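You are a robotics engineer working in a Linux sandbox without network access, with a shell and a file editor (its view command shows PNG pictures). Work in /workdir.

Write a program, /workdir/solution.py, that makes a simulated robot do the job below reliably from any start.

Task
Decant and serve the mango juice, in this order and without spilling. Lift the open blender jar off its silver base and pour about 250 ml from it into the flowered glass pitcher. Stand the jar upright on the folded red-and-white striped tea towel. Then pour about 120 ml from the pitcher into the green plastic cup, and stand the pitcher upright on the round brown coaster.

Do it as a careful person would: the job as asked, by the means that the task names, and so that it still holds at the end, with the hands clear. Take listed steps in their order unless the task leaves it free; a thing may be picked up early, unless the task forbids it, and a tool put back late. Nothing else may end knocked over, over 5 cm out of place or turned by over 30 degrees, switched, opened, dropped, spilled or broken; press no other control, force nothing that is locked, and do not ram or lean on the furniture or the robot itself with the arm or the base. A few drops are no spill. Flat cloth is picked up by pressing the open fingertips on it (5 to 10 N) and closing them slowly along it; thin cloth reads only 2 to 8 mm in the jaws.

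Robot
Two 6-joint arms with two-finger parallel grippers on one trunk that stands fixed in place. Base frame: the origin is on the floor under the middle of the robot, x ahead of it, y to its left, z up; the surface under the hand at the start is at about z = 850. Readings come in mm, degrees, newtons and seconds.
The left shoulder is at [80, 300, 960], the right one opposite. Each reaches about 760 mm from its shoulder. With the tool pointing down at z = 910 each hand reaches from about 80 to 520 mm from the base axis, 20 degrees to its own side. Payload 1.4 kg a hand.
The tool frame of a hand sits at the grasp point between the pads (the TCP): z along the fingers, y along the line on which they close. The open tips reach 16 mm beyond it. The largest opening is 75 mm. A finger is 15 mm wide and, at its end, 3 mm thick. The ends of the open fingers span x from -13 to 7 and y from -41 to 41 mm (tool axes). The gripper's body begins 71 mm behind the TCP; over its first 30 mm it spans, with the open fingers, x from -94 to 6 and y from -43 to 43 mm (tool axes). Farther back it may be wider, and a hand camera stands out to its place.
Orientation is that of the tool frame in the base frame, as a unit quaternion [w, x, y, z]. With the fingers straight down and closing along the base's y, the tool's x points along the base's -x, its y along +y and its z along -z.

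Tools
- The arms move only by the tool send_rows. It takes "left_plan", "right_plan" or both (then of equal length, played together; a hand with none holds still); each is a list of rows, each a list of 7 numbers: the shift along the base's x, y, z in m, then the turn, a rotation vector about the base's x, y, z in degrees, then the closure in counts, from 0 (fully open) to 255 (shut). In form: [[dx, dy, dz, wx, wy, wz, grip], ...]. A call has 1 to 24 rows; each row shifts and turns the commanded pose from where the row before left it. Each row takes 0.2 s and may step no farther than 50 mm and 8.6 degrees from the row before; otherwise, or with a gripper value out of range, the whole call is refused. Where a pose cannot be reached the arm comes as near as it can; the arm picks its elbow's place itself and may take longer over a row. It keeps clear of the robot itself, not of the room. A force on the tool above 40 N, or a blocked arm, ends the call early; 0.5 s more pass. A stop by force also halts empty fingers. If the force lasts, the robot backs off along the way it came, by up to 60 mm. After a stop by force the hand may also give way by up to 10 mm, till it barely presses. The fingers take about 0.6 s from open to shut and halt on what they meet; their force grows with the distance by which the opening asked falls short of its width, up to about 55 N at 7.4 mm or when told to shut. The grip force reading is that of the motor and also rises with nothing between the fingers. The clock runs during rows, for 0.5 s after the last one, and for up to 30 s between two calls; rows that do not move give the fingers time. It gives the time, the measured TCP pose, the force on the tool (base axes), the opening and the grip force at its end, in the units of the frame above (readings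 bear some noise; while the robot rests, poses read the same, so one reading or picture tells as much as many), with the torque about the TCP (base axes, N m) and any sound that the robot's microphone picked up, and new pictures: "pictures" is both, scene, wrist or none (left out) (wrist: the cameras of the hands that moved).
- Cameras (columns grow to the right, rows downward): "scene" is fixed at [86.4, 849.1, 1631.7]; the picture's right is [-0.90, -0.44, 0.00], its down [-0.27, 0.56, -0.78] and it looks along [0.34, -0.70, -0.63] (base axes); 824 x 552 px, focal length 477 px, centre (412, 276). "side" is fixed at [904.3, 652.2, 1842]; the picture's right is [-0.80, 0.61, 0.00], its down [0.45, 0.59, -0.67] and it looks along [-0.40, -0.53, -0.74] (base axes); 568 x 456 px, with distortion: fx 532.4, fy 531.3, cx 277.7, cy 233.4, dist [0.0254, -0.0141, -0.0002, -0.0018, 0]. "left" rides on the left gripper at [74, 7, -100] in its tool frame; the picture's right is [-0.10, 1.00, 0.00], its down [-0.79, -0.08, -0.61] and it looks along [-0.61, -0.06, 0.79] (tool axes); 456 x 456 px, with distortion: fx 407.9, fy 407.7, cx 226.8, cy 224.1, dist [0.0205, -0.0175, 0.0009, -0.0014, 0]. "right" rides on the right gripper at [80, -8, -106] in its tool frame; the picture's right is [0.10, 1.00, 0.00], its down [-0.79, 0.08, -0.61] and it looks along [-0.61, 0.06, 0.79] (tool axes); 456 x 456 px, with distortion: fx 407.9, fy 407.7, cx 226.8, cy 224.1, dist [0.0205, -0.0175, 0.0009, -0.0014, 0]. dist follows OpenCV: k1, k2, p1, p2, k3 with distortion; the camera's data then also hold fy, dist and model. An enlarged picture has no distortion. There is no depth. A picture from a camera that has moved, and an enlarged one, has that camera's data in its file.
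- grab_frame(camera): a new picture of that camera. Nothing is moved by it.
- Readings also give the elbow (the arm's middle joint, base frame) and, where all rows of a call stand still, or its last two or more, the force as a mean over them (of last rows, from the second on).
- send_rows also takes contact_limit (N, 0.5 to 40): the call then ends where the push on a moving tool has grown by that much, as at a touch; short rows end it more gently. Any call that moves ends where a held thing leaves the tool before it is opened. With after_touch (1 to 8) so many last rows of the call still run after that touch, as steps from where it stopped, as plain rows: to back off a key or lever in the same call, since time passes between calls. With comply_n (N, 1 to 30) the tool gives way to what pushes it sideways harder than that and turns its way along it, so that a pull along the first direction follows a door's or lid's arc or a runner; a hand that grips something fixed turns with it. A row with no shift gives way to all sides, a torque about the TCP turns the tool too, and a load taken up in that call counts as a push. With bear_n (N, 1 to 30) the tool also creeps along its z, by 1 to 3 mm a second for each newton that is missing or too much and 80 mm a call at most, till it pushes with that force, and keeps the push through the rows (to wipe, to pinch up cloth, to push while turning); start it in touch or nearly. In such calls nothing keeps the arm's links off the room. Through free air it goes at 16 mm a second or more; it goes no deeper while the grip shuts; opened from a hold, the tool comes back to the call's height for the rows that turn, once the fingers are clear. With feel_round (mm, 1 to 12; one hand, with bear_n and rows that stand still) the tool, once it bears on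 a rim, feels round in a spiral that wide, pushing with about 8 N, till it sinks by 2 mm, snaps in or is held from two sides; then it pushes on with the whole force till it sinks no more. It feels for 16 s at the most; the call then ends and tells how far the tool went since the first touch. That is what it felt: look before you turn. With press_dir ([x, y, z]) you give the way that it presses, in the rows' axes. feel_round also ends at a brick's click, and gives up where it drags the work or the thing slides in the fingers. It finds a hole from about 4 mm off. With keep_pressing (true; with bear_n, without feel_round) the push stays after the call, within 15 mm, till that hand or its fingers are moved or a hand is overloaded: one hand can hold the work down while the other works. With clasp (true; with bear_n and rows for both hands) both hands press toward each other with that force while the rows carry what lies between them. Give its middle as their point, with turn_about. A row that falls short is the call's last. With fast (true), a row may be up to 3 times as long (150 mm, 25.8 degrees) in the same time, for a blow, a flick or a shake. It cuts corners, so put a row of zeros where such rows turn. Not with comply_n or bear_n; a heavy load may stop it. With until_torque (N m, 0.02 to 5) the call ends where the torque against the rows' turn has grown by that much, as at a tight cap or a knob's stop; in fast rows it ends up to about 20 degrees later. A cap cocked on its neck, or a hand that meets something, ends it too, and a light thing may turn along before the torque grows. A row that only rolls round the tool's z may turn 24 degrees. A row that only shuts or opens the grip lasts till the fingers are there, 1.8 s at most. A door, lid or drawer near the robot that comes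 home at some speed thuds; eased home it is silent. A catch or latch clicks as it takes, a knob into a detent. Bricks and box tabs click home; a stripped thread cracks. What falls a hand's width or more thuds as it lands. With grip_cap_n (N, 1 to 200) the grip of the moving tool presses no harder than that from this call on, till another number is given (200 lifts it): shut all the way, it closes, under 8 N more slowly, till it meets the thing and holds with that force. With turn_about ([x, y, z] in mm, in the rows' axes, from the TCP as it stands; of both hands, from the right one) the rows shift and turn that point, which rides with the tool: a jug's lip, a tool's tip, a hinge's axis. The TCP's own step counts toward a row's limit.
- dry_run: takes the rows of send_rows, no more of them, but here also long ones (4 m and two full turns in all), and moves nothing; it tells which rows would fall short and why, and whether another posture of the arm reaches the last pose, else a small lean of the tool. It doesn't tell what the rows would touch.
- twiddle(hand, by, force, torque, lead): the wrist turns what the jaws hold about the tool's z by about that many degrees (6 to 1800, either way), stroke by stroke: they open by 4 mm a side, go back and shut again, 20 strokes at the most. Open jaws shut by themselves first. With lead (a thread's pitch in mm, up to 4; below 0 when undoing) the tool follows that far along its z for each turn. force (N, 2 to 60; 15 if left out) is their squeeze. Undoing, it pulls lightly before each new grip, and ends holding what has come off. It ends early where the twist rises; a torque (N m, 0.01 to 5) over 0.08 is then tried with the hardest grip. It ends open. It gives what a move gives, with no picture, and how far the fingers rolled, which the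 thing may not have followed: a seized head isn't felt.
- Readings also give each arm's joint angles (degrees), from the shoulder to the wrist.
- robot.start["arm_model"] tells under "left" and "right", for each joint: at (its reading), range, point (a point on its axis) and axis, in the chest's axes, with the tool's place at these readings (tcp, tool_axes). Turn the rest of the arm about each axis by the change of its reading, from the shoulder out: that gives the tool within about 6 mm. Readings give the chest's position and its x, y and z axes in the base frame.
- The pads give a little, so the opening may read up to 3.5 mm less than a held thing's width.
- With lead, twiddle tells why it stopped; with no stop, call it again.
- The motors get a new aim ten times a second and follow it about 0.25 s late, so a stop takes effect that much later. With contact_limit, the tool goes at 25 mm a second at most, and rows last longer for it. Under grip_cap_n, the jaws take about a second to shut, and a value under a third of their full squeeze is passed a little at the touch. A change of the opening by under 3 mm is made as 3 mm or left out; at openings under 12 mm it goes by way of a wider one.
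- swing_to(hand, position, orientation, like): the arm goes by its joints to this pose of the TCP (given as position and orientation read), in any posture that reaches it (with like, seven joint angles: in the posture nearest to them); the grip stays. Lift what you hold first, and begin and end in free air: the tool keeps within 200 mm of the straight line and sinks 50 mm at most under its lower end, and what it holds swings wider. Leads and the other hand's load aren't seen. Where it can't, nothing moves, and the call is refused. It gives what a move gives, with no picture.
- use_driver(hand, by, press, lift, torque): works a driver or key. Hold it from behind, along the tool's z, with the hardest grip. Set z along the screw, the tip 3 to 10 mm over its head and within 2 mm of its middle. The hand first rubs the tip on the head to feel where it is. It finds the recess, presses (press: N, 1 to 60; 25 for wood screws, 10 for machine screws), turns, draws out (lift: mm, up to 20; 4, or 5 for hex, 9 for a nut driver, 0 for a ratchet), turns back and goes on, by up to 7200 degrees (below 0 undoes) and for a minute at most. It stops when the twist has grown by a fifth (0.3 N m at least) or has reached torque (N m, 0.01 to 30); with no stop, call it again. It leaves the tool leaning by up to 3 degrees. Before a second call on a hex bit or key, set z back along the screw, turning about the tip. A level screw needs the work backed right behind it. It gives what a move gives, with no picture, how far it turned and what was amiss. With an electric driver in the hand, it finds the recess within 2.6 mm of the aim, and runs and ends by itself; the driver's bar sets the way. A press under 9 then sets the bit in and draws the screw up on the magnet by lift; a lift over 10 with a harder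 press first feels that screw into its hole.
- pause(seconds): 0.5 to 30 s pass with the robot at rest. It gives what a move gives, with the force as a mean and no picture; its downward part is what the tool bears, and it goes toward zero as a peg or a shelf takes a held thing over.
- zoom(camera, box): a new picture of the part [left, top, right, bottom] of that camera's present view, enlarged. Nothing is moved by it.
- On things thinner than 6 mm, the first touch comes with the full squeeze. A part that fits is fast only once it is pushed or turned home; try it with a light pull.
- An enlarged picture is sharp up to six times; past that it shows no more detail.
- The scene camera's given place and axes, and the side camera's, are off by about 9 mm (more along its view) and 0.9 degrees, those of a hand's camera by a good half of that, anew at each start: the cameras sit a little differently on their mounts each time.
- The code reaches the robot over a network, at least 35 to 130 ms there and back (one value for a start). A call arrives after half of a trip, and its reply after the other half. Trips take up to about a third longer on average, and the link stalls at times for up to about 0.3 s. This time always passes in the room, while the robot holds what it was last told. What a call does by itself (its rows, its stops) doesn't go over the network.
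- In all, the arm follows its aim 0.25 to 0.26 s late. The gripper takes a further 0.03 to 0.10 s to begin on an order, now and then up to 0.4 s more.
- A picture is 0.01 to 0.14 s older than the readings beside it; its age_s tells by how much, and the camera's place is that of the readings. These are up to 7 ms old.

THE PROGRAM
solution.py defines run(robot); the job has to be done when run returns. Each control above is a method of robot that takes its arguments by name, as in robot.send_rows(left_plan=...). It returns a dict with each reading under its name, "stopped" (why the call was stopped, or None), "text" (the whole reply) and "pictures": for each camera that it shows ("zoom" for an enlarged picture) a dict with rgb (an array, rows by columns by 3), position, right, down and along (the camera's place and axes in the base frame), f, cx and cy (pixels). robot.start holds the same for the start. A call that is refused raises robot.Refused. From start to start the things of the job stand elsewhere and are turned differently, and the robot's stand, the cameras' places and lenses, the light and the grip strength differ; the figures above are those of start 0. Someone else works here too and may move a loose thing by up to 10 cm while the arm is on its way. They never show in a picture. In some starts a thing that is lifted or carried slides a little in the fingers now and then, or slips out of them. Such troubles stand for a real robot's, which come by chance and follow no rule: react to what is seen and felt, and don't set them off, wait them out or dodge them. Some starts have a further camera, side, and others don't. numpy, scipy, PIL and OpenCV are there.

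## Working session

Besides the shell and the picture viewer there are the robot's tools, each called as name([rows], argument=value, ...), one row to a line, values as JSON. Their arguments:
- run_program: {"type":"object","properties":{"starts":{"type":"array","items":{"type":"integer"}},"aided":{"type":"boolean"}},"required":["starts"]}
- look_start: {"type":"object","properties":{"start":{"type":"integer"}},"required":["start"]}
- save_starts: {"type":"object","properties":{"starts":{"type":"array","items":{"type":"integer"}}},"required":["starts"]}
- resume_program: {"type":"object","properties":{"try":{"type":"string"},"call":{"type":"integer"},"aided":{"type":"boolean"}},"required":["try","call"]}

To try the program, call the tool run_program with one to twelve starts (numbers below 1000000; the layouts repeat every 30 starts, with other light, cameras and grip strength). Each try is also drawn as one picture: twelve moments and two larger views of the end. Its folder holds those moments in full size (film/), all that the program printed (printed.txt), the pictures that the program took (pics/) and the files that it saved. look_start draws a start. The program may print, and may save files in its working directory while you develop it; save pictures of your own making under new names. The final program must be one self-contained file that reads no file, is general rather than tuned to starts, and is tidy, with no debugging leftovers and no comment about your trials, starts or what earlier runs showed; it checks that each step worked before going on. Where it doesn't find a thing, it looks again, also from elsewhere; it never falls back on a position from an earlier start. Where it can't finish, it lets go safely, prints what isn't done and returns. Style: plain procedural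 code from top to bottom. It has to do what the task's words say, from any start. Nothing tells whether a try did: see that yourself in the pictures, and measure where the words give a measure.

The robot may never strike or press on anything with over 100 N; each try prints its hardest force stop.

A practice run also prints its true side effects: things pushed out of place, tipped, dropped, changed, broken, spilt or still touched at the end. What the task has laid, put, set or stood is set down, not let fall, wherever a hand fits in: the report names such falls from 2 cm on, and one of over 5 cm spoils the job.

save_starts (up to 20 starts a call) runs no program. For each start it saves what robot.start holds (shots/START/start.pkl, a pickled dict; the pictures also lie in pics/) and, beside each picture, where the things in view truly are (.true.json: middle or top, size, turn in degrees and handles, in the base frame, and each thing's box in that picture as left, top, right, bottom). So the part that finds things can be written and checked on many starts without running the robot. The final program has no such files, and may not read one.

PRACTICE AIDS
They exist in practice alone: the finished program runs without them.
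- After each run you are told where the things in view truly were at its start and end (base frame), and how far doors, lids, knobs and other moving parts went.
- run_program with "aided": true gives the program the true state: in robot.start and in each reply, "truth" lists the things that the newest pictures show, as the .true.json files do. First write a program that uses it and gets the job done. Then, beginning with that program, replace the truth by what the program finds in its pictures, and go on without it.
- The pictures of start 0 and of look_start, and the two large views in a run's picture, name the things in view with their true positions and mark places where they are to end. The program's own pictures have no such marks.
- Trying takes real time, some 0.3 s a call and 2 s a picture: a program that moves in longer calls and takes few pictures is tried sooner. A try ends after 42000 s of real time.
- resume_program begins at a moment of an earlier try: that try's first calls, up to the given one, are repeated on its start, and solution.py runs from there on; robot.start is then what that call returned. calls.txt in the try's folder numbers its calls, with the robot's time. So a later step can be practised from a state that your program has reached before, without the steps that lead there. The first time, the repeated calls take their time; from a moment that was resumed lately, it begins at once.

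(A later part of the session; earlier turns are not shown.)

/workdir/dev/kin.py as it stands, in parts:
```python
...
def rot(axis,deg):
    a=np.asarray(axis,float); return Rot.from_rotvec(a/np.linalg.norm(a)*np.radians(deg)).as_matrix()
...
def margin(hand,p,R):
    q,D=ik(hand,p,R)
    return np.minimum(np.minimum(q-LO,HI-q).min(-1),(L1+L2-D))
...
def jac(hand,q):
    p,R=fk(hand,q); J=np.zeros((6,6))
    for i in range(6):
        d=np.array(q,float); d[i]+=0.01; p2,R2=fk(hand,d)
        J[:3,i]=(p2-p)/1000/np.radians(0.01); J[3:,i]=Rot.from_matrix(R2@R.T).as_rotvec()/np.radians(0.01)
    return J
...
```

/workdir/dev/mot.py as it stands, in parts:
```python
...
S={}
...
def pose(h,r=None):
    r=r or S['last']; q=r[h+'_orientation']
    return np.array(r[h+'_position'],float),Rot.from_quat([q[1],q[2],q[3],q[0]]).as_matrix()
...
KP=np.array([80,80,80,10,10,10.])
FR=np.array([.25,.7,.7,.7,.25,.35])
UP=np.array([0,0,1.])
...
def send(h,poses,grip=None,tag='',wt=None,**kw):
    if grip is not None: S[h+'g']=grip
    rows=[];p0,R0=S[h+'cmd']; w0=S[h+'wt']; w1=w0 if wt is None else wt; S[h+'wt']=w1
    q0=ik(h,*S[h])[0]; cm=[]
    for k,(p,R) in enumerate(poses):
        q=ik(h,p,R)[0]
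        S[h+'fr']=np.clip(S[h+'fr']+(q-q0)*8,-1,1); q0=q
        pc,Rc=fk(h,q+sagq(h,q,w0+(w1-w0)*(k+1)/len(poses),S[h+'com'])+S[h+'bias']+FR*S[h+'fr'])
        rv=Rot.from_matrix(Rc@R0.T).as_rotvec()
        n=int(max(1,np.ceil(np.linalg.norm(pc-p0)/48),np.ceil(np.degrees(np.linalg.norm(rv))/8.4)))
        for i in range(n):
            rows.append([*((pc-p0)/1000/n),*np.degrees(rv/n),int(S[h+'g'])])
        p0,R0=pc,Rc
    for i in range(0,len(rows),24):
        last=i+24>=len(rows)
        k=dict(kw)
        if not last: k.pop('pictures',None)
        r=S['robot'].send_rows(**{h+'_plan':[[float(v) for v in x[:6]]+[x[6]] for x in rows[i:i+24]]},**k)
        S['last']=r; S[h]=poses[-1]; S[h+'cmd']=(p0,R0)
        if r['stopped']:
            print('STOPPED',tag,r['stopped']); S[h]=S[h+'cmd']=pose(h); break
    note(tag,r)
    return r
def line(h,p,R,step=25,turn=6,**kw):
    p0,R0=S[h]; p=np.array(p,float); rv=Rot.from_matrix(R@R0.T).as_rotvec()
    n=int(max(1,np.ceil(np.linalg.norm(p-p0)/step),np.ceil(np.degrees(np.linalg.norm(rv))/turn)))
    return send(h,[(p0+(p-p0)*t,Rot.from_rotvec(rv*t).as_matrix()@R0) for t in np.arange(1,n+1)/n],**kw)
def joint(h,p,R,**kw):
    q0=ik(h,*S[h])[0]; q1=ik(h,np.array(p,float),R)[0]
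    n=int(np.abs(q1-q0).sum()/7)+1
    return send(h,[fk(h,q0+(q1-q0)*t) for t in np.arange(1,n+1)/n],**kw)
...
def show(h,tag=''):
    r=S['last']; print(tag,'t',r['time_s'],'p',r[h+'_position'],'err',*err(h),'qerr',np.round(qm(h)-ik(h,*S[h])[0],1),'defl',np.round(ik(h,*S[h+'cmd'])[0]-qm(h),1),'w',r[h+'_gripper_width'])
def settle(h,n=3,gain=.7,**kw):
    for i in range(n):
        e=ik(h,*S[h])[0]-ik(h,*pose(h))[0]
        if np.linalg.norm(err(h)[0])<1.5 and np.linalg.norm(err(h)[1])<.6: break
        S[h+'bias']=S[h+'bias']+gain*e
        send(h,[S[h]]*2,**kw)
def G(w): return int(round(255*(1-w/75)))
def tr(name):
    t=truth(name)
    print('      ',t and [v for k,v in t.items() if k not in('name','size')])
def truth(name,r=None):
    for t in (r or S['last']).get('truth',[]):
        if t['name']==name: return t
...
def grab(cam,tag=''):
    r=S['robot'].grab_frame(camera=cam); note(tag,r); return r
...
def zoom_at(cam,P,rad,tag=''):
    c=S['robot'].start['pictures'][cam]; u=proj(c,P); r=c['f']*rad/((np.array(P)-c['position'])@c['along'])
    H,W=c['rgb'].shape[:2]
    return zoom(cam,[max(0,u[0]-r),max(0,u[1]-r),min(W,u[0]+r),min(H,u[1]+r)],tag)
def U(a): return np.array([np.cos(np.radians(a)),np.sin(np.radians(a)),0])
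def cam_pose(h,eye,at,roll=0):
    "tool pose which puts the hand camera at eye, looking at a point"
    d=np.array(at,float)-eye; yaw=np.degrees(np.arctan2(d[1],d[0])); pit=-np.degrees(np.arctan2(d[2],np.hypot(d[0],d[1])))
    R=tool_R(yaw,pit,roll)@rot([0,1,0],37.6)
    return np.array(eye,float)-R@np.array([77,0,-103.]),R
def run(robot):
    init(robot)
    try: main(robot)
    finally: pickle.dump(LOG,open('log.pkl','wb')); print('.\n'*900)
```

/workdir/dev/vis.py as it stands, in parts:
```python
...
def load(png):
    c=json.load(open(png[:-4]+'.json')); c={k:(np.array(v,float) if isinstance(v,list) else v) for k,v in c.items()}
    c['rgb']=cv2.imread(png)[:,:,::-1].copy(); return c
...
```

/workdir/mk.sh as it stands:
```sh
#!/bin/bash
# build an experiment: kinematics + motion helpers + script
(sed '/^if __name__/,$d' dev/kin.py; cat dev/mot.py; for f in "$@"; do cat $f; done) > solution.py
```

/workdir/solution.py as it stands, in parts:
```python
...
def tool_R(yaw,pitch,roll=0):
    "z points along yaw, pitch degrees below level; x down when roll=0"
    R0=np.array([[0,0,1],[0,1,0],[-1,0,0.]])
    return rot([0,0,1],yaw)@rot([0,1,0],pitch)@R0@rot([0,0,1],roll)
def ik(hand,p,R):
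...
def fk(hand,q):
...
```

run_program(starts=[3], aided=true)

```text
start 3: the program ran to its end; ended at 42 s after 27 calls; force stops 0; side effects: blender jar is still touched; picture: runs/006_start3/film.png
truly, at the start (base frame, mm): blender jar middle [777.0, 220.0, 1116.0], turned 123.0 degrees; flowered glass pitcher middle [539.0, 72.0, 958.0], turned 101.0 degrees; folded tea towel middle [469.0, 348.0, 858.0], turned 93.0 degrees; plastic cup middle [535.0, -108.0, 900.0], turned -18.0 degrees; coaster middle [378.0, 166.0, 853.0], turned -175.0 degrees; drinking glass middle [625.0, -250.0, 912.0], turned -70.0 degrees; drinking glass middle [640.0, -370.0, 912.0], turned -50.0 degrees; drinking glass middle [635.0, -130.0, 912.0], turned -90.0 degrees; drinking glass middle [650.0, -500.0, 912.0], turned -30.0 degrees; blender speed dial middle [695.0, 200.0, 936.0], turned to 0.0 degrees (shut 0.0, open 120.0); mango middle [718.0, 448.0, 883.0], turned -28.0 degrees; blender base middle [790.0, 200.0, 931.0], turned -90.0 degrees; mango middle [750.0, 527.0, 884.0], turned -20.0 degrees; left counter cupboard door middle [364.0, 143.0, 485.0], turned to 0.0 degrees (shut 0.0, open 108.0); green tray middle [781.0, 514.0, 864.0], turned -115.0 degrees; top counter drawer middle [563.0, 690.0, 735.0], slid to 0.0 (shut 0.0, open 475.0)
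truly, at the end (base frame, mm): blender jar middle [774.0, 223.0, 1191.0], turned 123.0 degrees; flowered glass pitcher middle [539.0, 72.0, 958.0], turned 101.0 degrees; folded tea towel middle [469.0, 348.0, 858.0], turned 93.0 degrees; plastic cup middle [535.0, -108.0, 900.0], turned -18.0 degrees; coaster middle [378.0, 166.0, 853.0], turned -175.0 degrees; drinking glass middle [625.0, -250.0, 912.0], turned -70.0 degrees; drive coupling middle [790.0, 200.0, 993.0], turned to 0.0 degrees (shut 0.0, open 360.0); drinking glass middle [640.0, -370.0, 912.0], turned -50.0 degrees; blender speed dial middle [695.0, 200.0, 936.0], turned to 0.0 degrees (shut 0.0, open 120.0); drinking glass middle [635.0, -130.0, 912.0], turned -90.0 degrees; blender base middle [790.0, 200.0, 931.0], turned -90.0 degrees; drinking glass middle [650.0, -500.0, 912.0], turned -30.0 degrees; mango middle [718.0, 448.0, 883.0], turned -28.0 degrees; mango middle [750.0, 527.0, 884.0], turned -20.0 degrees; green tray middle [781.0, 514.0, 864.0], turned -115.0 degrees
truly, parts that move: blender speed dial turns from 0 (shut) to 120 (open) degrees: 0 at the start, 0 to 0 on the way, 0 at the end; left counter cupboard door turns from 0 (shut) to 108 (open) degrees: 0 at the start, 0 to 0 on the way, 0 at the end; top counter drawer slides from 0 (shut) to 475 (open) mm: 0 at the start, 0 to 0 on the way, 0 at the end; drive coupling turns from 0 (shut) to 360 (open) degrees: 0 at the start, 0 to 0 on the way, 0 at the end
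0, 2, [1072.0, 1313.0], [[728.0, 291.0, 1224.0]]]
up t 40.0 p [731.5, 289.2, 1242.9] err [-7.9  0.9 29.4] [-2.3 -5.8 -0.3] qerr [-0.1 -2.6  2.2 -4.8 -0.   1.5] defl [ -0.2  -2.8  -7.1 -12.5  -0.9   5.7] w 11.7
       [[769.0, 224.0, 1225.0], 123.0, 4, [1102.0, 1348.0], [[723.0, 292.0, 1255.0]]]
up t 41.9 p [736.9, 289.5, 1213.2] err [-2.5  1.2 19.7] [-1.9 -4.7 -0.1] qerr [-0.2 -0.3 -0.8 -2.9 -0.   1.4] defl [ -0.1  -6.6  -2.8 -15.8  -0.9   5.8] w 11.7
       [[774.0, 223.0, 1190.0], 123.0, 2, [1070.0, 1310.0], [[729.0, 291.0, 1222.0]]]
[ 3.33408754e-14 -5.12525266e-01 -3.63724503e-01 -1.52271798e+00
 -7.01948189e-02  5.99269537e-01]
       [[790.0, 200.0, 931.0], -90.0, 0, [850.0, 1013.0]]
.
.
.
.
.
.
.
.
.
.
.
.
.
.
.
.
.
.
.
.
.
.
.
.
.
.
.
.
.
.
.
.
.
.
.
.
.
.
.
.
.
.
.
.
.
.
.
.
.
.
.
.
.
.
.
.
.
.
.
.
.
.
.
.
.
.
.
.
.
.
.
.
.
.
.
.
.
.
.
.
.
.
.
.
.
.
.
.
.
.
.
.
.
.
.
.
.
.
.
.
.
.
.
.
.
.
.
.
.
.
.
.
.
.
.
.
.
.
.
.
.
.
.
.
.
.
.
.
.
.
.
.
.
.
.
.
.
.
.
.
.
.
.
.
.
.
.
.
.
.
.
.
.
.
.
.
.
.
.
.
.
.
.
.
.
.
.
.
.
.
.
.
.
.
.
.
.
.
.
.
.
.
.
.
.
.
.
.
.
.
.
.
.
.
.
.
.
.
.
.
.
.
.
.
.
.
.
.
.
.
.
.
.
.
.
.
.
.
.
.
.
.
.
.
.
.
.
.
.
.
.
.
.
.
.
.
.
.
.
.
.
.
.
.
.
.
.
.
.
.
.
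.
.
.
.
.
.
.
.
.
.
.
.
.
.
.
.
.
.
.
.
.
.
.
.
.
.
.
.
.
.
.
.
.
.
.
.
.
.
.
.
.
.
.
.
.
.
.
.
.
.
.
.
.
.
.
.
.
.
.
.
.
.
.
.
.
.
.
.
.
.
.
.
.
.
.
.
.
.
.
.
.
.
.
.
.
.
.
.
.
.
.
.
.
.
.
.
.
.
.
.
.
.
.
.
.
.
.
.
.
.
.
.
.
.
.
.
.
.
.
.
.
.
.
.
.
.
.
.
.
.
.
.
.
.
.
.
.
.
.
.
.
.
.
.
.
.
.
.
.
.
.
.
.
.
.
.
.
.
.
.
.
.
.
.
.
.
.
.
.
.
.
.
.
.
.
.
.
.
.
.
.
.
.
.
.
.
.
.
.
.
.
.
.
.
.
.
.
.
.
.
.
.
.
.
.
.
.
.
.
.
.
.
.
.
.
.
.
.
.
.
.
.
.
.
.
.
.
.
.
.
.
.
.
.
.
.
.
.
.
.
.
.
.
.
.
.
.
.
.
.
.
.
.
.
.
.
.
.
.
.
.
.
.
.
.
.
.
.
.
.
.
.
.
.
.
.
.
.
.
.
.
.
.
.
.
.
.
.
.
.
.
.
.
.
.
.
.
.
.
.
.
.
.
.
.
.
.
.
.
.
.
.
.
.
.
.
.
.
.
.
.
.
.
.
.
.
.
.
.
.
.
.
.
.
.
.
.
.
.
.
.
.
.
.
.
.
.
.
.
.
.
.
.
.
.
.
.
.
.
.
.
.
.
.
.
.
.
.
.
.
.
.
.
.
.
.
.
.
.
.
.
.
.
.
.
.
.
.
.
.
.
.
.
.
.
.
.
.
.
.
.
.
.
.
.
.
.
.
.
.
.
.
.
.
.
.
.
.
.
.
.
.
.
.
.
.
.
.
.
.
.
.
.
.
.
.
.
.
.
.
.
.
.
.
.
.
.
.
.
.
.
.
.
.
.
.
.
.
.
.
.
.
.
.
.
.
.
.
.
.
.
.
.
.
.
.
.
.
.
.
.
.
.
.
.
.
.
.
.
.
.
.
.
.
.
.
.
.
.
.
.
.
.
.
.
.
.
.
.
.
.
.
.
.
.
.
.
.
.
.
.
.
.
.
.
.
.
.
.
.
.
.
.
.
.
.
.
.
.
.
.
.
.
.
.
.
.
.
.
.
.
.
.
.
.
.
.
.
.
.
.
.
.
.
.
.
.
.
.
.
.
.
.
.
.
.
.
.
.
.
.
.
.
.
.
.
.
.
.
.
.
.
.
.
.
.
.
.
.
.
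.
.
.
.
.
.
.
.
.
.
.
.
.
.
.
.
.
.
.
.
.
.
.
.
.
.
.
.
.
.
.
.
.
.
.
.
.
.
.
.
.
.
.
.
.
.
.
.
.
```

```bash
cd /workdir; cat > pr.sh <<'E'
#!/bin/bash
d=$(ls -d /workdir/runs/*_start$1 | tail -1); echo $d; grep -v '^\.\?$' $d/printed.txt
E
chmod +x pr.sh; ./pr.sh 3
```

```text
/workdir/runs/006_start3
35.33801616805346
 t 8.9 p [398.4, 248.5, 1199.1] err [-1.6 -1.5 -0.9] [-0.3 -0.1 -0.4] qerr [ 0.2 -0.4  0.5 -0.2 -0.3  0.2] defl [ 0.1 -0.3  0.2 -0.5  0.5  0.2] w 43.9
pre t 16.0 p [678.5, 252.5, 1130.4] err [ 0.1 -0.   0.4] [-0.1 -0.3  0.1] qerr [ 0.1  0.1 -0.1 -0.4  0.1 -0.1] defl [-0.3  0.6 -0.6 -0.3  0.2 -0.3] w 43.9
in t 18.0 p [737.2, 291.8, 1130.5] err [0.1 1.1 0.5] [-0.  -0.1  0.4] qerr [-0.   0.2 -0.5  0.2  0.3 -0.1] defl [-0.2  0.5 -0.2  0.5 -0.6  0.5] w 43.9
shut t 19.9 p [739.4, 288.3, 1132.5] err [ 2.3 -2.4  2.5] [-1.5 -1.4 -0.8] qerr [-0.   0.2 -0.5 -0.1 -0.7  1.9] defl [-0.2  0.5 -0.2  0.8  0.4 -1.5] w 11.7
       [[776.0, 222.0, 1117.0], 123.0, 0, [1000.0, 1234.0], [[731.0, 289.0, 1151.0]]]
lift2 t 20.8 p [741.6, 288.9, 1133.2] err [ 2.2  0.6 -0.3] [-0.9 -0.6  0.1] qerr [-0.1  0.7 -1.2  0.5  0.1  1. ] defl [-0.2 -1.  -0.2 -2.8 -0.4  0.5] w 11.7
       [[778.0, 222.0, 1116.0], 123.0, 0, [1000.0, 1233.0], [[734.0, 290.0, 1150.0]]]
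lift3 t 21.7 p [741.2, 288.5, 1133.7] err [ 1.8  0.2 -0.8] [-1.  -0.6  0. ] qerr [-0.1  0.6 -1.   0.3  0.2  1.1] defl [-0.2 -1.5 -0.8 -4.1 -0.6  1. ] w 11.7
       [[778.0, 222.0, 1116.0], 123.0, 0, [1000.0, 1233.0], [[734.0, 290.0, 1150.0]]]
lift4 t 22.6 p [741.2, 288.6, 1134.4] err [ 1.8  0.3 -1.1] [-1.  -0.8  0. ] qerr [-0.1  0.5 -0.6 -0.1  0.1  1.2] defl [-0.2 -1.9 -1.6 -5.2 -0.6  1.4] w 11.7
       [[778.0, 222.0, 1116.0], 123.0, 0, [1000.0, 1233.0], [[734.0, 290.0, 1150.0]]]
lift5 t 23.4 p [741.0, 288.9, 1135.4] err [ 1.6  0.6 -1.1] [-1.1 -1.   0. ] qerr [-0.1  0.5 -0.4 -0.4  0.1  1.2] defl [-0.2 -2.4 -2.2 -6.4 -0.6  2. ] w 11.7
       [[778.0, 222.0, 1116.0], 123.0, 0, [1000.0, 1233.0], [[734.0, 290.0, 1150.0]]]
lift6 t 24.3 p [741.2, 288.8, 1135.6] err [ 1.8  0.5 -1.9] [-1.1 -1.  -0.1] qerr [-0.1  0.6 -0.3 -0.5  0.2  1.3] defl [-0.2 -3.  -2.6 -7.8 -0.8  2.5] w 11.7
       [[778.0, 222.0, 1116.0], 123.0, 0, [1000.0, 1233.0], [[734.0, 290.0, 1150.0]]]
lift7 t 25.1 p [741.4, 288.7, 1136.0] err [ 2.   0.4 -2.5] [-1.1 -1.1 -0. ] qerr [-0.2  0.6 -0.1 -0.8 -0.   1.4] defl [-0.1 -3.5 -3.2 -9.  -0.6  2.9] w 11.7
       [[778.0, 222.0, 1116.0], 123.0, 0, [1000.0, 1233.0], [[734.0, 290.0, 1151.0]]]
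lift8 t 26.0 p [741.3, 289.1, 1137.1] err [ 1.9  0.8 -2.4] [-1.3 -1.2 -0.1] qerr [-0.2  0.5  0.1 -1.  -0.   1.5] defl [ -0.1  -4.   -3.8 -10.3  -0.7   3.4] w 11.7
       [[778.0, 222.0, 1116.0], 123.0, 0, [1000.0, 1233.0], [[734.0, 290.0, 1151.0]]]
lift9 t 26.8 p [741.4, 288.4, 1137.6] err [ 2.   0.1 -2.9] [-1.3 -1.3 -0.1] qerr [-0.1  0.5  0.3 -1.2 -0.   1.5] defl [ -0.2  -4.4  -4.3 -11.6  -0.8   4. ] w 11.7
       [[778.0, 222.0, 1117.0], 123.0, 0, [1000.0, 1233.0], [[734.0, 290.0, 1151.0]]]
lift10 t 27.7 p [741.2, 288.0, 1140.2] err [ 1.8 -0.3 -1.3] [-1.4 -1.7 -0.2] qerr [-0.1  0.6  0.1 -1.5 -0.   1.5] defl [ -0.2  -5.   -4.5 -12.8  -0.8   4.5] w 11.7
       [[778.0, 222.0, 1119.0], 123.0, 0, [1003.0, 1236.0], [[734.0, 290.0, 1153.0]]]
lift11 t 28.6 p [741.1, 288.9, 1142.0] err [ 1.7  0.6 -0.5] [-1.5 -1.9 -0.2] qerr [-0.2  0.4  0.2 -1.7 -0.1  1.6] defl [ -0.1  -5.3  -5.  -14.1  -0.8   5. ] w 11.7
       [[778.0, 222.0, 1120.0], 123.0, 0, [1004.0, 1237.0], [[734.0, 290.0, 1154.0]]]
lift12 t 29.4 p [741.1, 288.7, 1156.2] err [ 1.7  0.4 12.7] [-1.9 -3.9 -0.2] qerr [-0.2  0.6 -1.5 -2.3 -0.   1.6] defl [ -0.1  -6.1  -3.6 -15.   -0.9   5.6] w 11.7
       [[778.0, 222.0, 1137.0], 123.0, 2, [1017.0, 1257.0], [[733.0, 290.0, 1169.0]]]
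up t 30.6 p [740.6, 288.5, 1165.2] err [ 1.2  0.2 11.7] [-1.9 -4.4 -0.2] qerr [-0.1  0.5 -0.7 -3.3 -0.   1.6] defl [ -0.2  -5.9  -4.4 -14.   -0.9   5.6] w 11.7
       [[778.0, 222.0, 1146.0], 123.0, 2, [1025.0, 1266.0], [[733.0, 290.0, 1178.0]]]
up t 31.9 p [739.5, 289.0, 1182.5] err [ 0.1  0.7 19. ] [-2.1 -5.2 -0.1] qerr [-0.2  0.4 -1.4 -3.4 -0.   1.6] defl [ -0.1  -5.8  -3.7 -13.9  -0.9   5.6] w 11.7
       [[777.0, 222.0, 1164.0], 123.0, 3, [1042.0, 1286.0], [[732.0, 290.0, 1195.0]]]
up t 33.1 p [738.5, 288.9, 1193.9] err [-0.9  0.6 20.4] [-2.1 -5.2 -0.1] qerr [-0.2  0.1 -1.5 -3.1 -0.   1.6] defl [ -0.1  -5.6  -3.6 -14.2  -0.9   5.6] w 11.7
       [[776.0, 223.0, 1176.0], 123.0, 3, [1054.0, 1298.0], [[730.0, 291.0, 1207.0]]]
up t 34.4 p [735.9, 289.5, 1213.3] err [-3.5  1.2 29.8] [-2.3 -6.1 -0.2] qerr [-0.2 -0.1 -2.6 -2.7 -0.1  1.6] defl [ -0.1  -5.4  -2.5 -14.6  -0.8   5.6] w 11.7
       [[773.0, 223.0, 1197.0], 123.0, 4, [1073.0, 1320.0], [[727.0, 291.0, 1227.0]]]
up t 35.6 p [734.0, 289.8, 1224.4] err [-5.4  1.5 30.9] [-2.3 -6.2 -0.2] qerr [-0.2 -0.8 -1.5 -3.1 -0.1  1.6] defl [ -0.1  -4.7  -3.5 -14.2  -0.8   5.6] w 11.7
       [[771.0, 224.0, 1208.0], 123.0, 4, [1084.0, 1331.0], [[725.0, 292.0, 1237.0]]]
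up t 36.9 p [733.2, 289.8, 1234.7] err [-6.2  1.5 31.2] [-2.3 -6.2 -0.2] qerr [-0.1 -0.6 -1.9 -2.8 -0.   1.6] defl [ -0.2  -4.8  -3.1 -14.5  -0.9   5.6] w 11.7
       [[769.0, 223.0, 1213.0], 123.0, 4, [1090.0, 1336.0], [[724.0, 292.0, 1243.0]]]
up t 38.2 p [735.8, 288.8, 1216.1] err [-3.6  0.5 22.6] [-2.  -4.6 -0.3] qerr [-0.1 -0.5 -1.3 -2.1 -0.   1.5] defl [ -0.2  -6.4  -2.3 -16.6  -0.9   5.7] w 11.7
       [[772.0, 223.0, 1193.0], 123.0, 2, [1072.0, 1313.0], [[728.0, 291.0, 1224.0]]]
up t 40.0 p [731.5, 289.2, 1242.9] err [-7.9  0.9 29.4] [-2.3 -5.8 -0.3] qerr [-0.1 -2.6  2.2 -4.8 -0.   1.5] defl [ -0.2  -2.8  -7.1 -12.5  -0.9   5.7] w 11.7
       [[769.0, 224.0, 1225.0], 123.0, 4, [1102.0, 1348.0], [[723.0, 292.0, 1255.0]]]
up t 41.9 p [736.9, 289.5, 1213.2] err [-2.5  1.2 19.7] [-1.9 -4.7 -0.1] qerr [-0.2 -0.3 -0.8 -2.9 -0.   1.4] defl [ -0.1  -6.6  -2.8 -15.8  -0.9   5.8] w 11.7
       [[774.0, 223.0, 1190.0], 123.0, 2, [1070.0, 1310.0], [[729.0, 291.0, 1222.0]]]
[ 3.33408754e-14 -5.12525266e-01 -3.63724503e-01 -1.52271798e+00
 -7.01948189e-02  5.99269537e-01]
       [[790.0, 200.0, 931.0], -90.0, 0, [850.0, 1013.0]]
```

```bash
cd /workdir; python3 - <<'E'
m=open('/workdir/dev/mot.py').read()
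m=m.replace("; print('.\\n'*900)","; open('out.txt','w').write(OUT.getvalue())")
m=m.replace("S={}\n","S={}\nimport io,builtins\nOUT=io.StringIO()\ndef print(*a): builtins.print(*a,file=OUT)\n")
open('/workdir/dev/mot.py','w').write(m)
E
cat > pr.sh <<'E'
#!/bin/bash
d=$(ls -d /workdir/runs/*_start$1 | tail -1); echo $d; cat $d/out.txt 2>/dev/null; tail -${2:-20} $d/printed.txt
E
cat > dev/e4.py <<'E'
def main(robot):
    J=truth('blender jar'); ax=np.array([*J['centre'][:2],1000.])-24*U(123)
    h='left'; up=UP; rng=np.random.default_rng(0)
    line(h,S[h][0]+[0,0,100],S[h][1])
    g=ax+105*U(123)+130*up+5*U(33); R=tool_R(33,-10)
    joint(h,[400,250,1200],tool_R(10,10),grip=G(44))
    def wiggle(tag,n):
        q0=ik(h,*S[h])[0]
        for k in range(n):
            q=q0+rng.uniform(-5,5,6); qa=ik(h,*S[h])[0]
            send(h,[fk(h,qa+(q-qa)*min(1,t/5)) for t in range(1,8)],tag=tag)
        joint(h,*fk(h,q0))
    wiggle('free',8)
    joint(h,g-100*U(33),R); wiggle('free',0)
    line(h,g,R,step=10); show(h,'in')
    send(h,[S[h]]*5,grip=255)
    S[h]=pose(h); S[h+'com']=R.T@(ax+70*up+8*U(123)-g)
    line(h,S[h][0]+3*up,S[h][1],wt=9.3,step=.5); show(h,'lift')
    line(h,S[h][0]+70*up,S[h][1],step=5,pictures='scene'); show(h,f'up'); tr('blender jar')
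    line(h,[620,340,1230],tool_R(15,-10),step=10,pictures='scene'); show(h,f'up'); tr('blender jar')
    wiggle('load',14)
    line(h,[430,380,1230],tool_R(15,-10),step=10,pictures='scene'); show(h,f'up'); tr('blender jar')
    wiggle('load',14)
    line(h,[430,380,1230],tool_R(15,-10,50),step=10,turn=3,pictures='scene'); show(h,f'up'); tr('blender jar')
    wiggle('load2',10)
    print(S[h+'com'])
E
./mk.sh dev/e4.py; python3 - <<'E'
exec(open('/workdir/solution.py').read())
import builtins
builtins.print(tool_R(15,-10,50)@[-1,0,0])
E
```

```text
[ 0.09045132 -0.76883121  0.63302222]
```

run_program(starts=[3], aided=true)

```text
start 3: the program ran to its end; ended at 138 s after 63 calls; force stops 0; side effects: blender jar tipped; blender jar is still touched; picture: runs/007_start3/film.png
truly, at the start (base frame, mm): blender jar middle [777.0, 220.0, 1116.0], turned 123.0 degrees; flowered glass pitcher middle [539.0, 72.0, 958.0], turned 101.0 degrees; folded tea towel middle [469.0, 348.0, 858.0], turned 93.0 degrees; plastic cup middle [535.0, -108.0, 900.0], turned -18.0 degrees; coaster middle [378.0, 166.0, 853.0], turned -175.0 degrees; drinking glass middle [625.0, -250.0, 912.0], turned -70.0 degrees; drinking glass middle [640.0, -370.0, 912.0], turned -50.0 degrees; drinking glass middle [635.0, -130.0, 912.0], turned -90.0 degrees; drinking glass middle [650.0, -500.0, 912.0], turned -30.0 degrees; blender speed dial middle [695.0, 200.0, 936.0], turned to 0.0 degrees (shut 0.0, open 120.0); mango middle [718.0, 448.0, 883.0], turned -28.0 degrees; blender base middle [790.0, 200.0, 931.0], turned -90.0 degrees; mango middle [750.0, 527.0, 884.0], turned -20.0 degrees; left counter cupboard door middle [364.0, 143.0, 485.0], turned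 to 0.0 degrees (shut 0.0, open 108.0); green tray middle [781.0, 514.0, 864.0], turned -115.0 degrees; top counter drawer middle [563.0, 690.0, 735.0], slid to 0.0 (shut 0.0, open 475.0)
truly, at the end (base frame, mm): blender jar middle [429.0, 385.0, 1129.0], turned 119.0 degrees; flowered glass pitcher middle [539.0, 72.0, 958.0], turned 101.0 degrees; folded tea towel middle [469.0, 348.0, 858.0], turned 93.0 degrees; plastic cup middle [535.0, -108.0, 900.0], turned -18.0 degrees; coaster middle [378.0, 166.0, 853.0], turned -175.0 degrees; drinking glass middle [625.0, -250.0, 912.0], turned -70.0 degrees; drinking glass middle [640.0, -370.0, 912.0], turned -50.0 degrees; drinking glass middle [635.0, -130.0, 912.0], turned -90.0 degrees; drinking glass middle [650.0, -500.0, 912.0], turned -30.0 degrees; blender speed dial middle [695.0, 200.0, 936.0], turned to 0.0 degrees (shut 0.0, open 120.0)
truly, parts that move: blender speed dial turns from 0 (shut) to 120 (open) degrees: 0 at the start, 0 to 0 on the way, 0 at the end; left counter cupboard door turns from 0 (shut) to 108 (open) degrees: 0 at the start, 0 to 0 on the way, 0 at the end; top counter drawer slides from 0 (shut) to 475 (open) mm: 0 at the start, 0 to 0 on the way, 0 at the end; drive coupling turns from 0 (shut) to 360 (open) degrees: 0 at the start, 0 to 0 on the way, 0 at the end
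```

```bash
cd /workdir; ./pr.sh 3; cat > dev/fric.py <<'E'
import sys,pickle; sys.path.insert(0,'dev')
from kin import *
np.set_printoptions(suppress=True,linewidth=200,precision=2)
L=pickle.load(open(sys.argv[1]+'/log.pkl','rb')); h='left'
KP=np.array([80,80,80,10,10,10.]);UP=np.array([0,0,1.])
def sagq(h,q,wt,com):
    p,R=fk(h,q); F=wt*UP
    return np.degrees(jac(h,q).T@np.r_[F,np.cross(R@com/1000,F)]/KP)
com=tool_R(33,-10).T@(-97*np.array([np.cos(2.1468),np.sin(2.1468),0])-60*UP-5*np.array([.84,.54,0]))
qp=None;D={}
for tag,r,c in L:
    if h+'_joint angles' not in r: continue
    q=np.delete(np.array(r[h+'_joint angles']),2); qc=ik(h,*c[h])[0]
    if tag:
        s=sagq(h,q,9.3*(tag!='free'),com)
        k=tag+('far' if r[h+'_position'][0]>540 else 'near')
        D.setdefault(k,[]).append((q-qp,qc-q-s,s))
    qp=q
for k,v in D.items():
    dq,d,s=[np.array(x) for x in zip(*v)]
    print(k,'sag',s.mean(0))
    for j in range(6): print('  j',j+1,'+',d[dq[:,j]>.7,j],'-',d[dq[:,j]<-.7,j])
E
python3 dev/fric.py $(ls -d runs/*_start3 | tail -1)
```

```text
/workdir/runs/007_start3
in t 36.9 p [737.1, 290.0, 1131.4] err [ 0.  -0.7  1.4] [-0.1  0.2  0.2] qerr [ 0.1  0.1 -0.8  0.9  0.3 -0. ] defl [-0.3  0.6  0.1 -0.2 -0.6  0.4] w 43.9
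lift t 40.6 p [739.4, 286.2, 1139.8] err [ 0.4 -0.7  3.6] [-1.1 -1.2 -0.1] qerr [ 0.   0.1 -0.6 -0.2  0.1  1. ] defl [ -0.3  -4.2  -3.5 -13.1  -0.9   4.6] w 11.7
up t 44.1 p [738.6, 287.6, 1203.7] err [-0.4  0.7 -2.5] [-0.4  0.1 -0.1] qerr [-0.1 -0.8  1.6 -0.4  0.   0.5] defl [ -0.2  -3.3  -5.6 -12.8  -0.8   5.1] w 11.7
       [[774.0, 222.0, 1179.0], 123.0, 2, [1060.0, 1299.0], [[731.0, 289.0, 1216.0]]]
up t 47.5 p [621.6, 340.6, 1221.9] err [ 1.6  0.6 -8.1] [-0.   1.3  0. ] qerr [-0.   0.4  0.2  0.7  0.  -0. ] defl [ -0.2  -4.8  -2.9 -13.8   0.2   5.5] w 11.7
       [[636.0, 267.0, 1169.0], 105.0, 8, [1040.0, 1299.0], [[619.0, 343.0, 1210.0]]]
up t 82.1 p [429.8, 379.3, 1225.6] err [-0.2 -0.7 -4.4] [-0.4  0.7  0.1] qerr [ 0.3 -0.   0.1  0.6  0.4  0.1] defl [ -0.5  -3.1  -2.7 -13.1   0.1   5.4] w 11.7
       [[443.0, 308.0, 1174.0], 106.0, 7, [1046.0, 1302.0], [[426.0, 384.0, 1213.0]]]
up t 116.3 p [432.5, 378.9, 1223.6] err [ 2.5 -1.1 -6.4] [-1.1  0.8  0.2] qerr [0.5 0.6 0.  0.5 0.9 1. ] defl [ -0.2  -2.3  -2.6 -13.9  -1.2  -2.1] w 11.7
       [[434.0, 374.0, 1134.0], 118.0, 52, [993.0, 1275.0], [[423.0, 395.0, 1219.0]]]
[ 58.22022429 -97.         -15.34292943]
freenear sag [0. 0. 0. 0. 0. 0.]
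  j 1 + [ 0.03  0.04  0.12 -0.25  0.01] - [-0.24  0.12]
  j 2 + [0.15 0.29 0.25] - [-0.24 -0.61 -0.6  -0.36]
  j 3 + [0.24 0.6  0.68 0.34] - [-0.69 -0.61 -0.15 -0.58]
  j 4 + [0.6  0.46 0.55] - [-0.29 -0.6  -0.31 -0.44 -0.17]
  j 5 + [0.34] - [-0.28 -0.53 -0.62]
  j 6 + [0.49 0.18 0.24 0.3 ] - [-0.51 -0.23]
loadfar sag [  0.    -3.76  -3.38 -13.61   0.33   5.06]
  j 1 + [-0.05 -0.01 -0.12  0.06 -0.2  -0.03 -0.13] - [-0.27 -0.52 -0.47 -0.33  0.09 -0.37]
  j 2 + [0.74 0.54 0.57 0.8 ] - [-1.16 -1.36 -1.06 -1.24 -1.1 ]
  j 3 + [0.38 0.57 0.61 0.59 0.72 0.45 0.7  0.27] - [-0.68 -0.97 -1.04 -1.23 -1.23]
  j 4 + [ 0.53 -0.13  0.16  0.08] - [-1.5  -1.33 -1.82 -1.12 -1.41 -2.05 -0.85]
  j 5 + [-0.06  0.01  0.37  0.38  0.19 -0.05] - [-0.71 -0.39 -0.76 -0.65 -0.17 -0.39]
  j 6 + [ 0.16  0.67  0.55  0.14 -0.04 -0.19  0.08 -0.14] - [-0.32 -0.36 -0.51 -0.56]
loadnear sag [ -0.    -2.4   -3.28 -13.03   0.64   5.1 ]
  j 1 + [-0.14  0.05  0.2  -0.52  0.1  -0.05] - [-0.47 -0.84 -0.45  0.02 -0.26 -0.26]
  j 2 + [0.34 0.33 0.39 0.35 0.23 0.23] - [-0.59 -0.43 -0.71 -0.57 -0.6  -0.88 -0.59]
  j 3 + [0.58 0.6  0.53 0.66 0.87 0.77] - [-1.16 -0.91 -0.8  -0.6  -0.83 -0.65 -1.01]
  j 4 + [-0.01 -0.04 -0.22 -0.18  0.34] - [-1.33 -1.56 -2.2  -1.01 -1.1  -1.35 -1.7  -1.47]
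  j 5 + [-0.03 -0.3   0.39  0.1 ] - [-0.55 -0.96 -0.21 -0.91  0.21 -0.13 -0.12 -0.58]
  j 6 + [0.2  0.57 0.5  0.35 0.21 0.28 0.4 ] - [-0.39 -0.13 -0.58 -0.43 -0.28 -0.63 -0.52]
load2near sag [ -0.    -2.39  -3.21 -12.29  -0.43  -0.75]
  j 1 + [-0.07 -0.37  0.04  0.23 -0.07] - [-0.57 -0.48 -0.53 -0.49]
  j 2 + [0.14 0.25 0.1  0.48] - [-0.83 -0.45 -0.71 -0.83 -0.77]
  j 3 + [1.   0.79 0.74 0.78] - [-0.81 -0.45 -0.76 -0.6  -0.73]
  j 4 + [0.11 0.22 0.65 0.41] - [-0.36 -0.65 -0.83 -0.85 -0.36 -0.39]
  j 5 + [-0.41  0.06  0.09 -0.26] - [-1.15 -0.54 -1.35]
  j 6 + [-1.53 -1.42 -1.38 -1.73] - [-2.02 -2.52 -2.39 -2.71 -2.16]
```

```bash
cd /workdir; python3 - <<'E'
m=open('/workdir/dev/mot.py').read()
m=m.replace("S[h+'bias']+FR*S[h+'fr'])","S[h+'bias']+(FR+FL*np.abs(sg))*S[h+'fr'])").replace("pc,Rc=fk(h,q+sagq(h,q,w0+(w1-w0)*(k+1)/len(poses),S[h+'com'])+","sg=sagq(h,q,w0+(w1-w0)*(k+1)/len(poses),S[h+'com'])\n        pc,Rc=fk(h,q+sg+")
m=m.replace("FR=np.array([.25,.7,.7,.7,.25,.35])","FR=np.array([.12,.4,.5,.42,.3,.3]);FL=np.array([0,.09,.07,.025,.025,.015])")
m=m.replace("def run(robot):",'''from scipy.optimize import least_squares
OBJ={'blender jar':([24,0,116],[104.8,0,150]),'flowered glass pitcher':([16.5,0,108],[90.5,0,140])}
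def true_pose(t,R0=None):
    c,hd=[np.array(x,float) for x in OBJ[t['name']]]
    best=None
    for ti in (t['tilt'],-t['tilt']):
      R0=rot(UP,t['yaw'] if abs(ti)<88 else np.degrees(np.arctan2(*(np.array(t['handles'][0])-t['centre'])[1::-1]))+(180 if ti>0 else 0)*0)@rot([0,1,0],-ti)
      for dy in(0,90,180,270):
        def f(v):
            R=Rot.from_rotvec(v).as_matrix()@rot(UP,dy)@R0
            return np.r_[R@(hd-c)-(np.array(t['handles'][0])-t['centre']),(np.degrees(np.arccos(R[2,2]))-t['tilt'])*1.5,100*(R[:2,0]-np.hypot(*R[:2,0])*U(t['yaw'])[:2])]
        s=least_squares(f,np.zeros(3)+.01)
        if best is None or s.cost<best[0]: best=(s.cost,Rot.from_rotvec(s.x).as_matrix()@rot(UP,dy)@R0)
    R=best[1]
    return np.array(t['centre'])-R@c,R
def inhand(h,name,r=None):
    t=truth(name,r)
    if not t: print('   not seen'); return
    o,Ro=true_pose(t); p,R=pose(h)
    S[h+'obj']=(R.T@(o-p),R.T@Ro)
    if h+'obj0' not in S: S[h+'obj0']=S[h+'obj']
    o0,R0=S[h+'obj0']; g=-R0.T@o0
    print('      true tilt',t['tilt'],'z',t['foot_top_z'],'grip pt shift (tool)',np.round(S[h+'obj'][0]+S[h+'obj'][1]@g,1),'turn',np.round(np.degrees(Rot.from_matrix(S[h+'obj'][1]@R0.T).as_rotvec()),1))
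def held(h,pt,w,yaw,th):
    o,Rr=S[h+'obj']; Ro=rot(UP,yaw)@rot([0,1,0],-th); Rt=Ro@Rr.T
    return np.array(w,float)-Ro@np.array(pt,float)-Rt@o,Rt
def run(robot):''')
open('/workdir/dev/mot.py','w').write(m)
E
cat > dev/e5.py <<'E'
def main(robot):
    P=truth('flowered glass pitcher'); c=np.array(P['centre'])-16.5*U(P['yaw'])
    J=truth('blender jar'); T=truth('folded tea towel'); ax=np.array([*J['centre'][:2],1000.])-24*U(123)
    h='left'; up=UP; N='blender jar'
    line('right',S['right'][0]+[0,0,100],S['right'][1])
    joint('right',[300,-300,1100],tool_R(0,45))
    p,R=cam_pose('right',np.array([230,-90,1050.]),[c[0],c[1],980]); print(margin('right',p,R)); joint('right',p,R)
    line(h,S[h][0]+[0,0,100],S[h][1])
    g=ax+105*U(123)+130*up+5*U(33); R=tool_R(33,-10,-2)
    joint(h,[400,250,1200],tool_R(10,10),grip=G(44))
    joint(h,g-100*U(33),R)
    line(h,g,R,step=10); show(h,'in')
    send(h,[S[h]]*5,grip=255,pictures='both'); inhand(h,N)
    S[h]=pose(h); S[h+'com']=R.T@(ax+70*up+8*U(123)-g)
    line(h,S[h][0]+3*up,S[h][1],wt=9.5,step=.5,pictures='both'); show(h,'lift'); inhand(h,N)
    line(h,S[h][0]+70*up,S[h][1],step=5,pictures='both'); show(h,f'up'); inhand(h,N)
    line(h,[680,310,1220],tool_R(25,-10),step=8,pictures='both'); show(h,f'up'); inhand(h,N)
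    line(h,[620,340,1230],tool_R(15,-10),step=8,pictures='both'); show(h,f'up'); inhand(h,N)
    lip=[-64,0,232]; l0=np.array([c[0],c[1],1066.])
    for th,b,z in((0,90,200),(25,60,150),(50,35,90),(65,20,50),(68,15,40),(68,15,40),(70,15,35)):
        p,Rt=held(h,lip,l0+b*U(90)+z*up,90,th)
        line(h,p,Rt,step=8,turn=2,pictures='both'); settle(h,pictures='both'); show(h,f'th{th}'); inhand(h,N)
    for th in np.arange(71,84,1):
        line(h,*held(h,lip,l0+15*U(90)+35*up,90,th),turn=.5); 
        for k in range(2):
            S['last']=robot.pause(seconds=2); show(h,f'th{th}'); grab('right',f'th{th}')
        r=zoom_at('scene',l0-50*up,200); tr_=truth(N,r); print('     ',tr_ and tr_['tilt'])
    for th,b,z in((65,15,50),(50,35,90),(25,60,150),(0,100,150)):
        line(h,*held(h,lip,l0+b*U(90)+z*up,90,th),step=10,turn=3,pictures='both'); show(h,f'th{th}'); inhand(h,N)
    grab('right')
E
./mk.sh dev/e5.py
```

```text
(no output)
```

run_program(starts=[3], aided=true)

```text
start 3: the program ran to its end; ended at 162 s after 111 calls; force stops 0; side effects: blender jar is still touched; picture: runs/008_start3/film.png
truly, at the start (base frame, mm): blender jar middle [777.0, 220.0, 1116.0], turned 123.0 degrees; flowered glass pitcher middle [539.0, 72.0, 958.0], turned 101.0 degrees; folded tea towel middle [469.0, 348.0, 858.0], turned 93.0 degrees; plastic cup middle [535.0, -108.0, 900.0], turned -18.0 degrees; coaster middle [378.0, 166.0, 853.0], turned -175.0 degrees; drinking glass middle [625.0, -250.0, 912.0], turned -70.0 degrees; drinking glass middle [640.0, -370.0, 912.0], turned -50.0 degrees; drinking glass middle [635.0, -130.0, 912.0], turned -90.0 degrees; drinking glass middle [650.0, -500.0, 912.0], turned -30.0 degrees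; blender speed dial middle [695.0, 200.0, 936.0], turned to 0.0 degrees (shut 0.0, open 120.0); mango middle [718.0, 448.0, 883.0], turned -28.0 degrees; blender base middle [790.0, 200.0, 931.0], turned -90.0 degrees; mango middle [750.0, 527.0, 884.0], turned -20.0 degrees; left counter cupboard door middle [364.0, 143.0, 485.0], turned to 0.0 degrees (shut 0.0, open 108.0); green tray middle [781.0, 514.0, 864.0], turned -115.0 degrees; top counter drawer middle [563.0, 690.0, 735.0], slid to 0.0 (shut 0.0, open 475.0)
truly, at the end (base frame, mm): blender jar middle [539.0, 238.0, 1116.0], turned 89.0 degrees; flowered glass pitcher middle [539.0, 72.0, 958.0], turned 101.0 degrees; folded tea towel middle [469.0, 348.0, 858.0], turned 93.0 degrees; plastic cup middle [535.0, -108.0, 900.0], turned -18.0 degrees; coaster middle [378.0, 166.0, 853.0], turned -175.0 degrees; blender speed dial middle [695.0, 200.0, 936.0], turned to 0.0 degrees (shut 0.0, open 120.0); pulse button middle [703.0, 220.0, 902.0], slid to -0.0 (shut 0.0, open 3.0); drive coupling middle [790.0, 200.0, 993.0], turned to -0.0 degrees (shut 0.0, open 360.0); drinking glass middle [635.0, -130.0, 912.0], turned -90.0 degrees; safety pin middle [790.0, 162.0, 1000.0], slid to -0.0 (shut 0.0, open 5.0); mango middle [718.0, 448.0, 883.0], turned -28.0 degrees; blender base middle [790.0, 200.0, 931.0], turned -90.0 degrees; drinking glass middle [625.0, -250.0, 912.0], turned -70.0 degrees; mango middle [750.0, 527.0, 884.0], turned -20.0 degrees; green tray middle [781.0, 514.0, 864.0], turned -115.0 degrees
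truly, parts that move: blender speed dial turns from 0 (shut) to 120 (open) degrees: 0 at the start, 0 to 0 on the way, 0 at the end; left counter cupboard door turns from 0 (shut) to 108 (open) degrees: 0 at the start, 0 to 0 on the way, 0 at the end; top counter drawer slides from 0 (shut) to 475 (open) mm: 0 at the start, 0 to 0 on the way, 0 at the end; drive coupling turns from 0 (shut) to 360 (open) degrees: -0 at the start, -0 to -0 on the way, -0 at the end; blender rotor turns from 0 (shut) to 360 (open) degrees: -1.3 at the start, -1.3 to -1.3 on the way, -1.3 at the end; safety pin slides from 0 (shut) to 5 (open) mm: -0 at the start, -0 to -0 on the way, -0 at the end; pulse button slides from 0 (shut) to 3 (open) mm: -0 at the start, -0 to -0 on the way, -0 at the end
```

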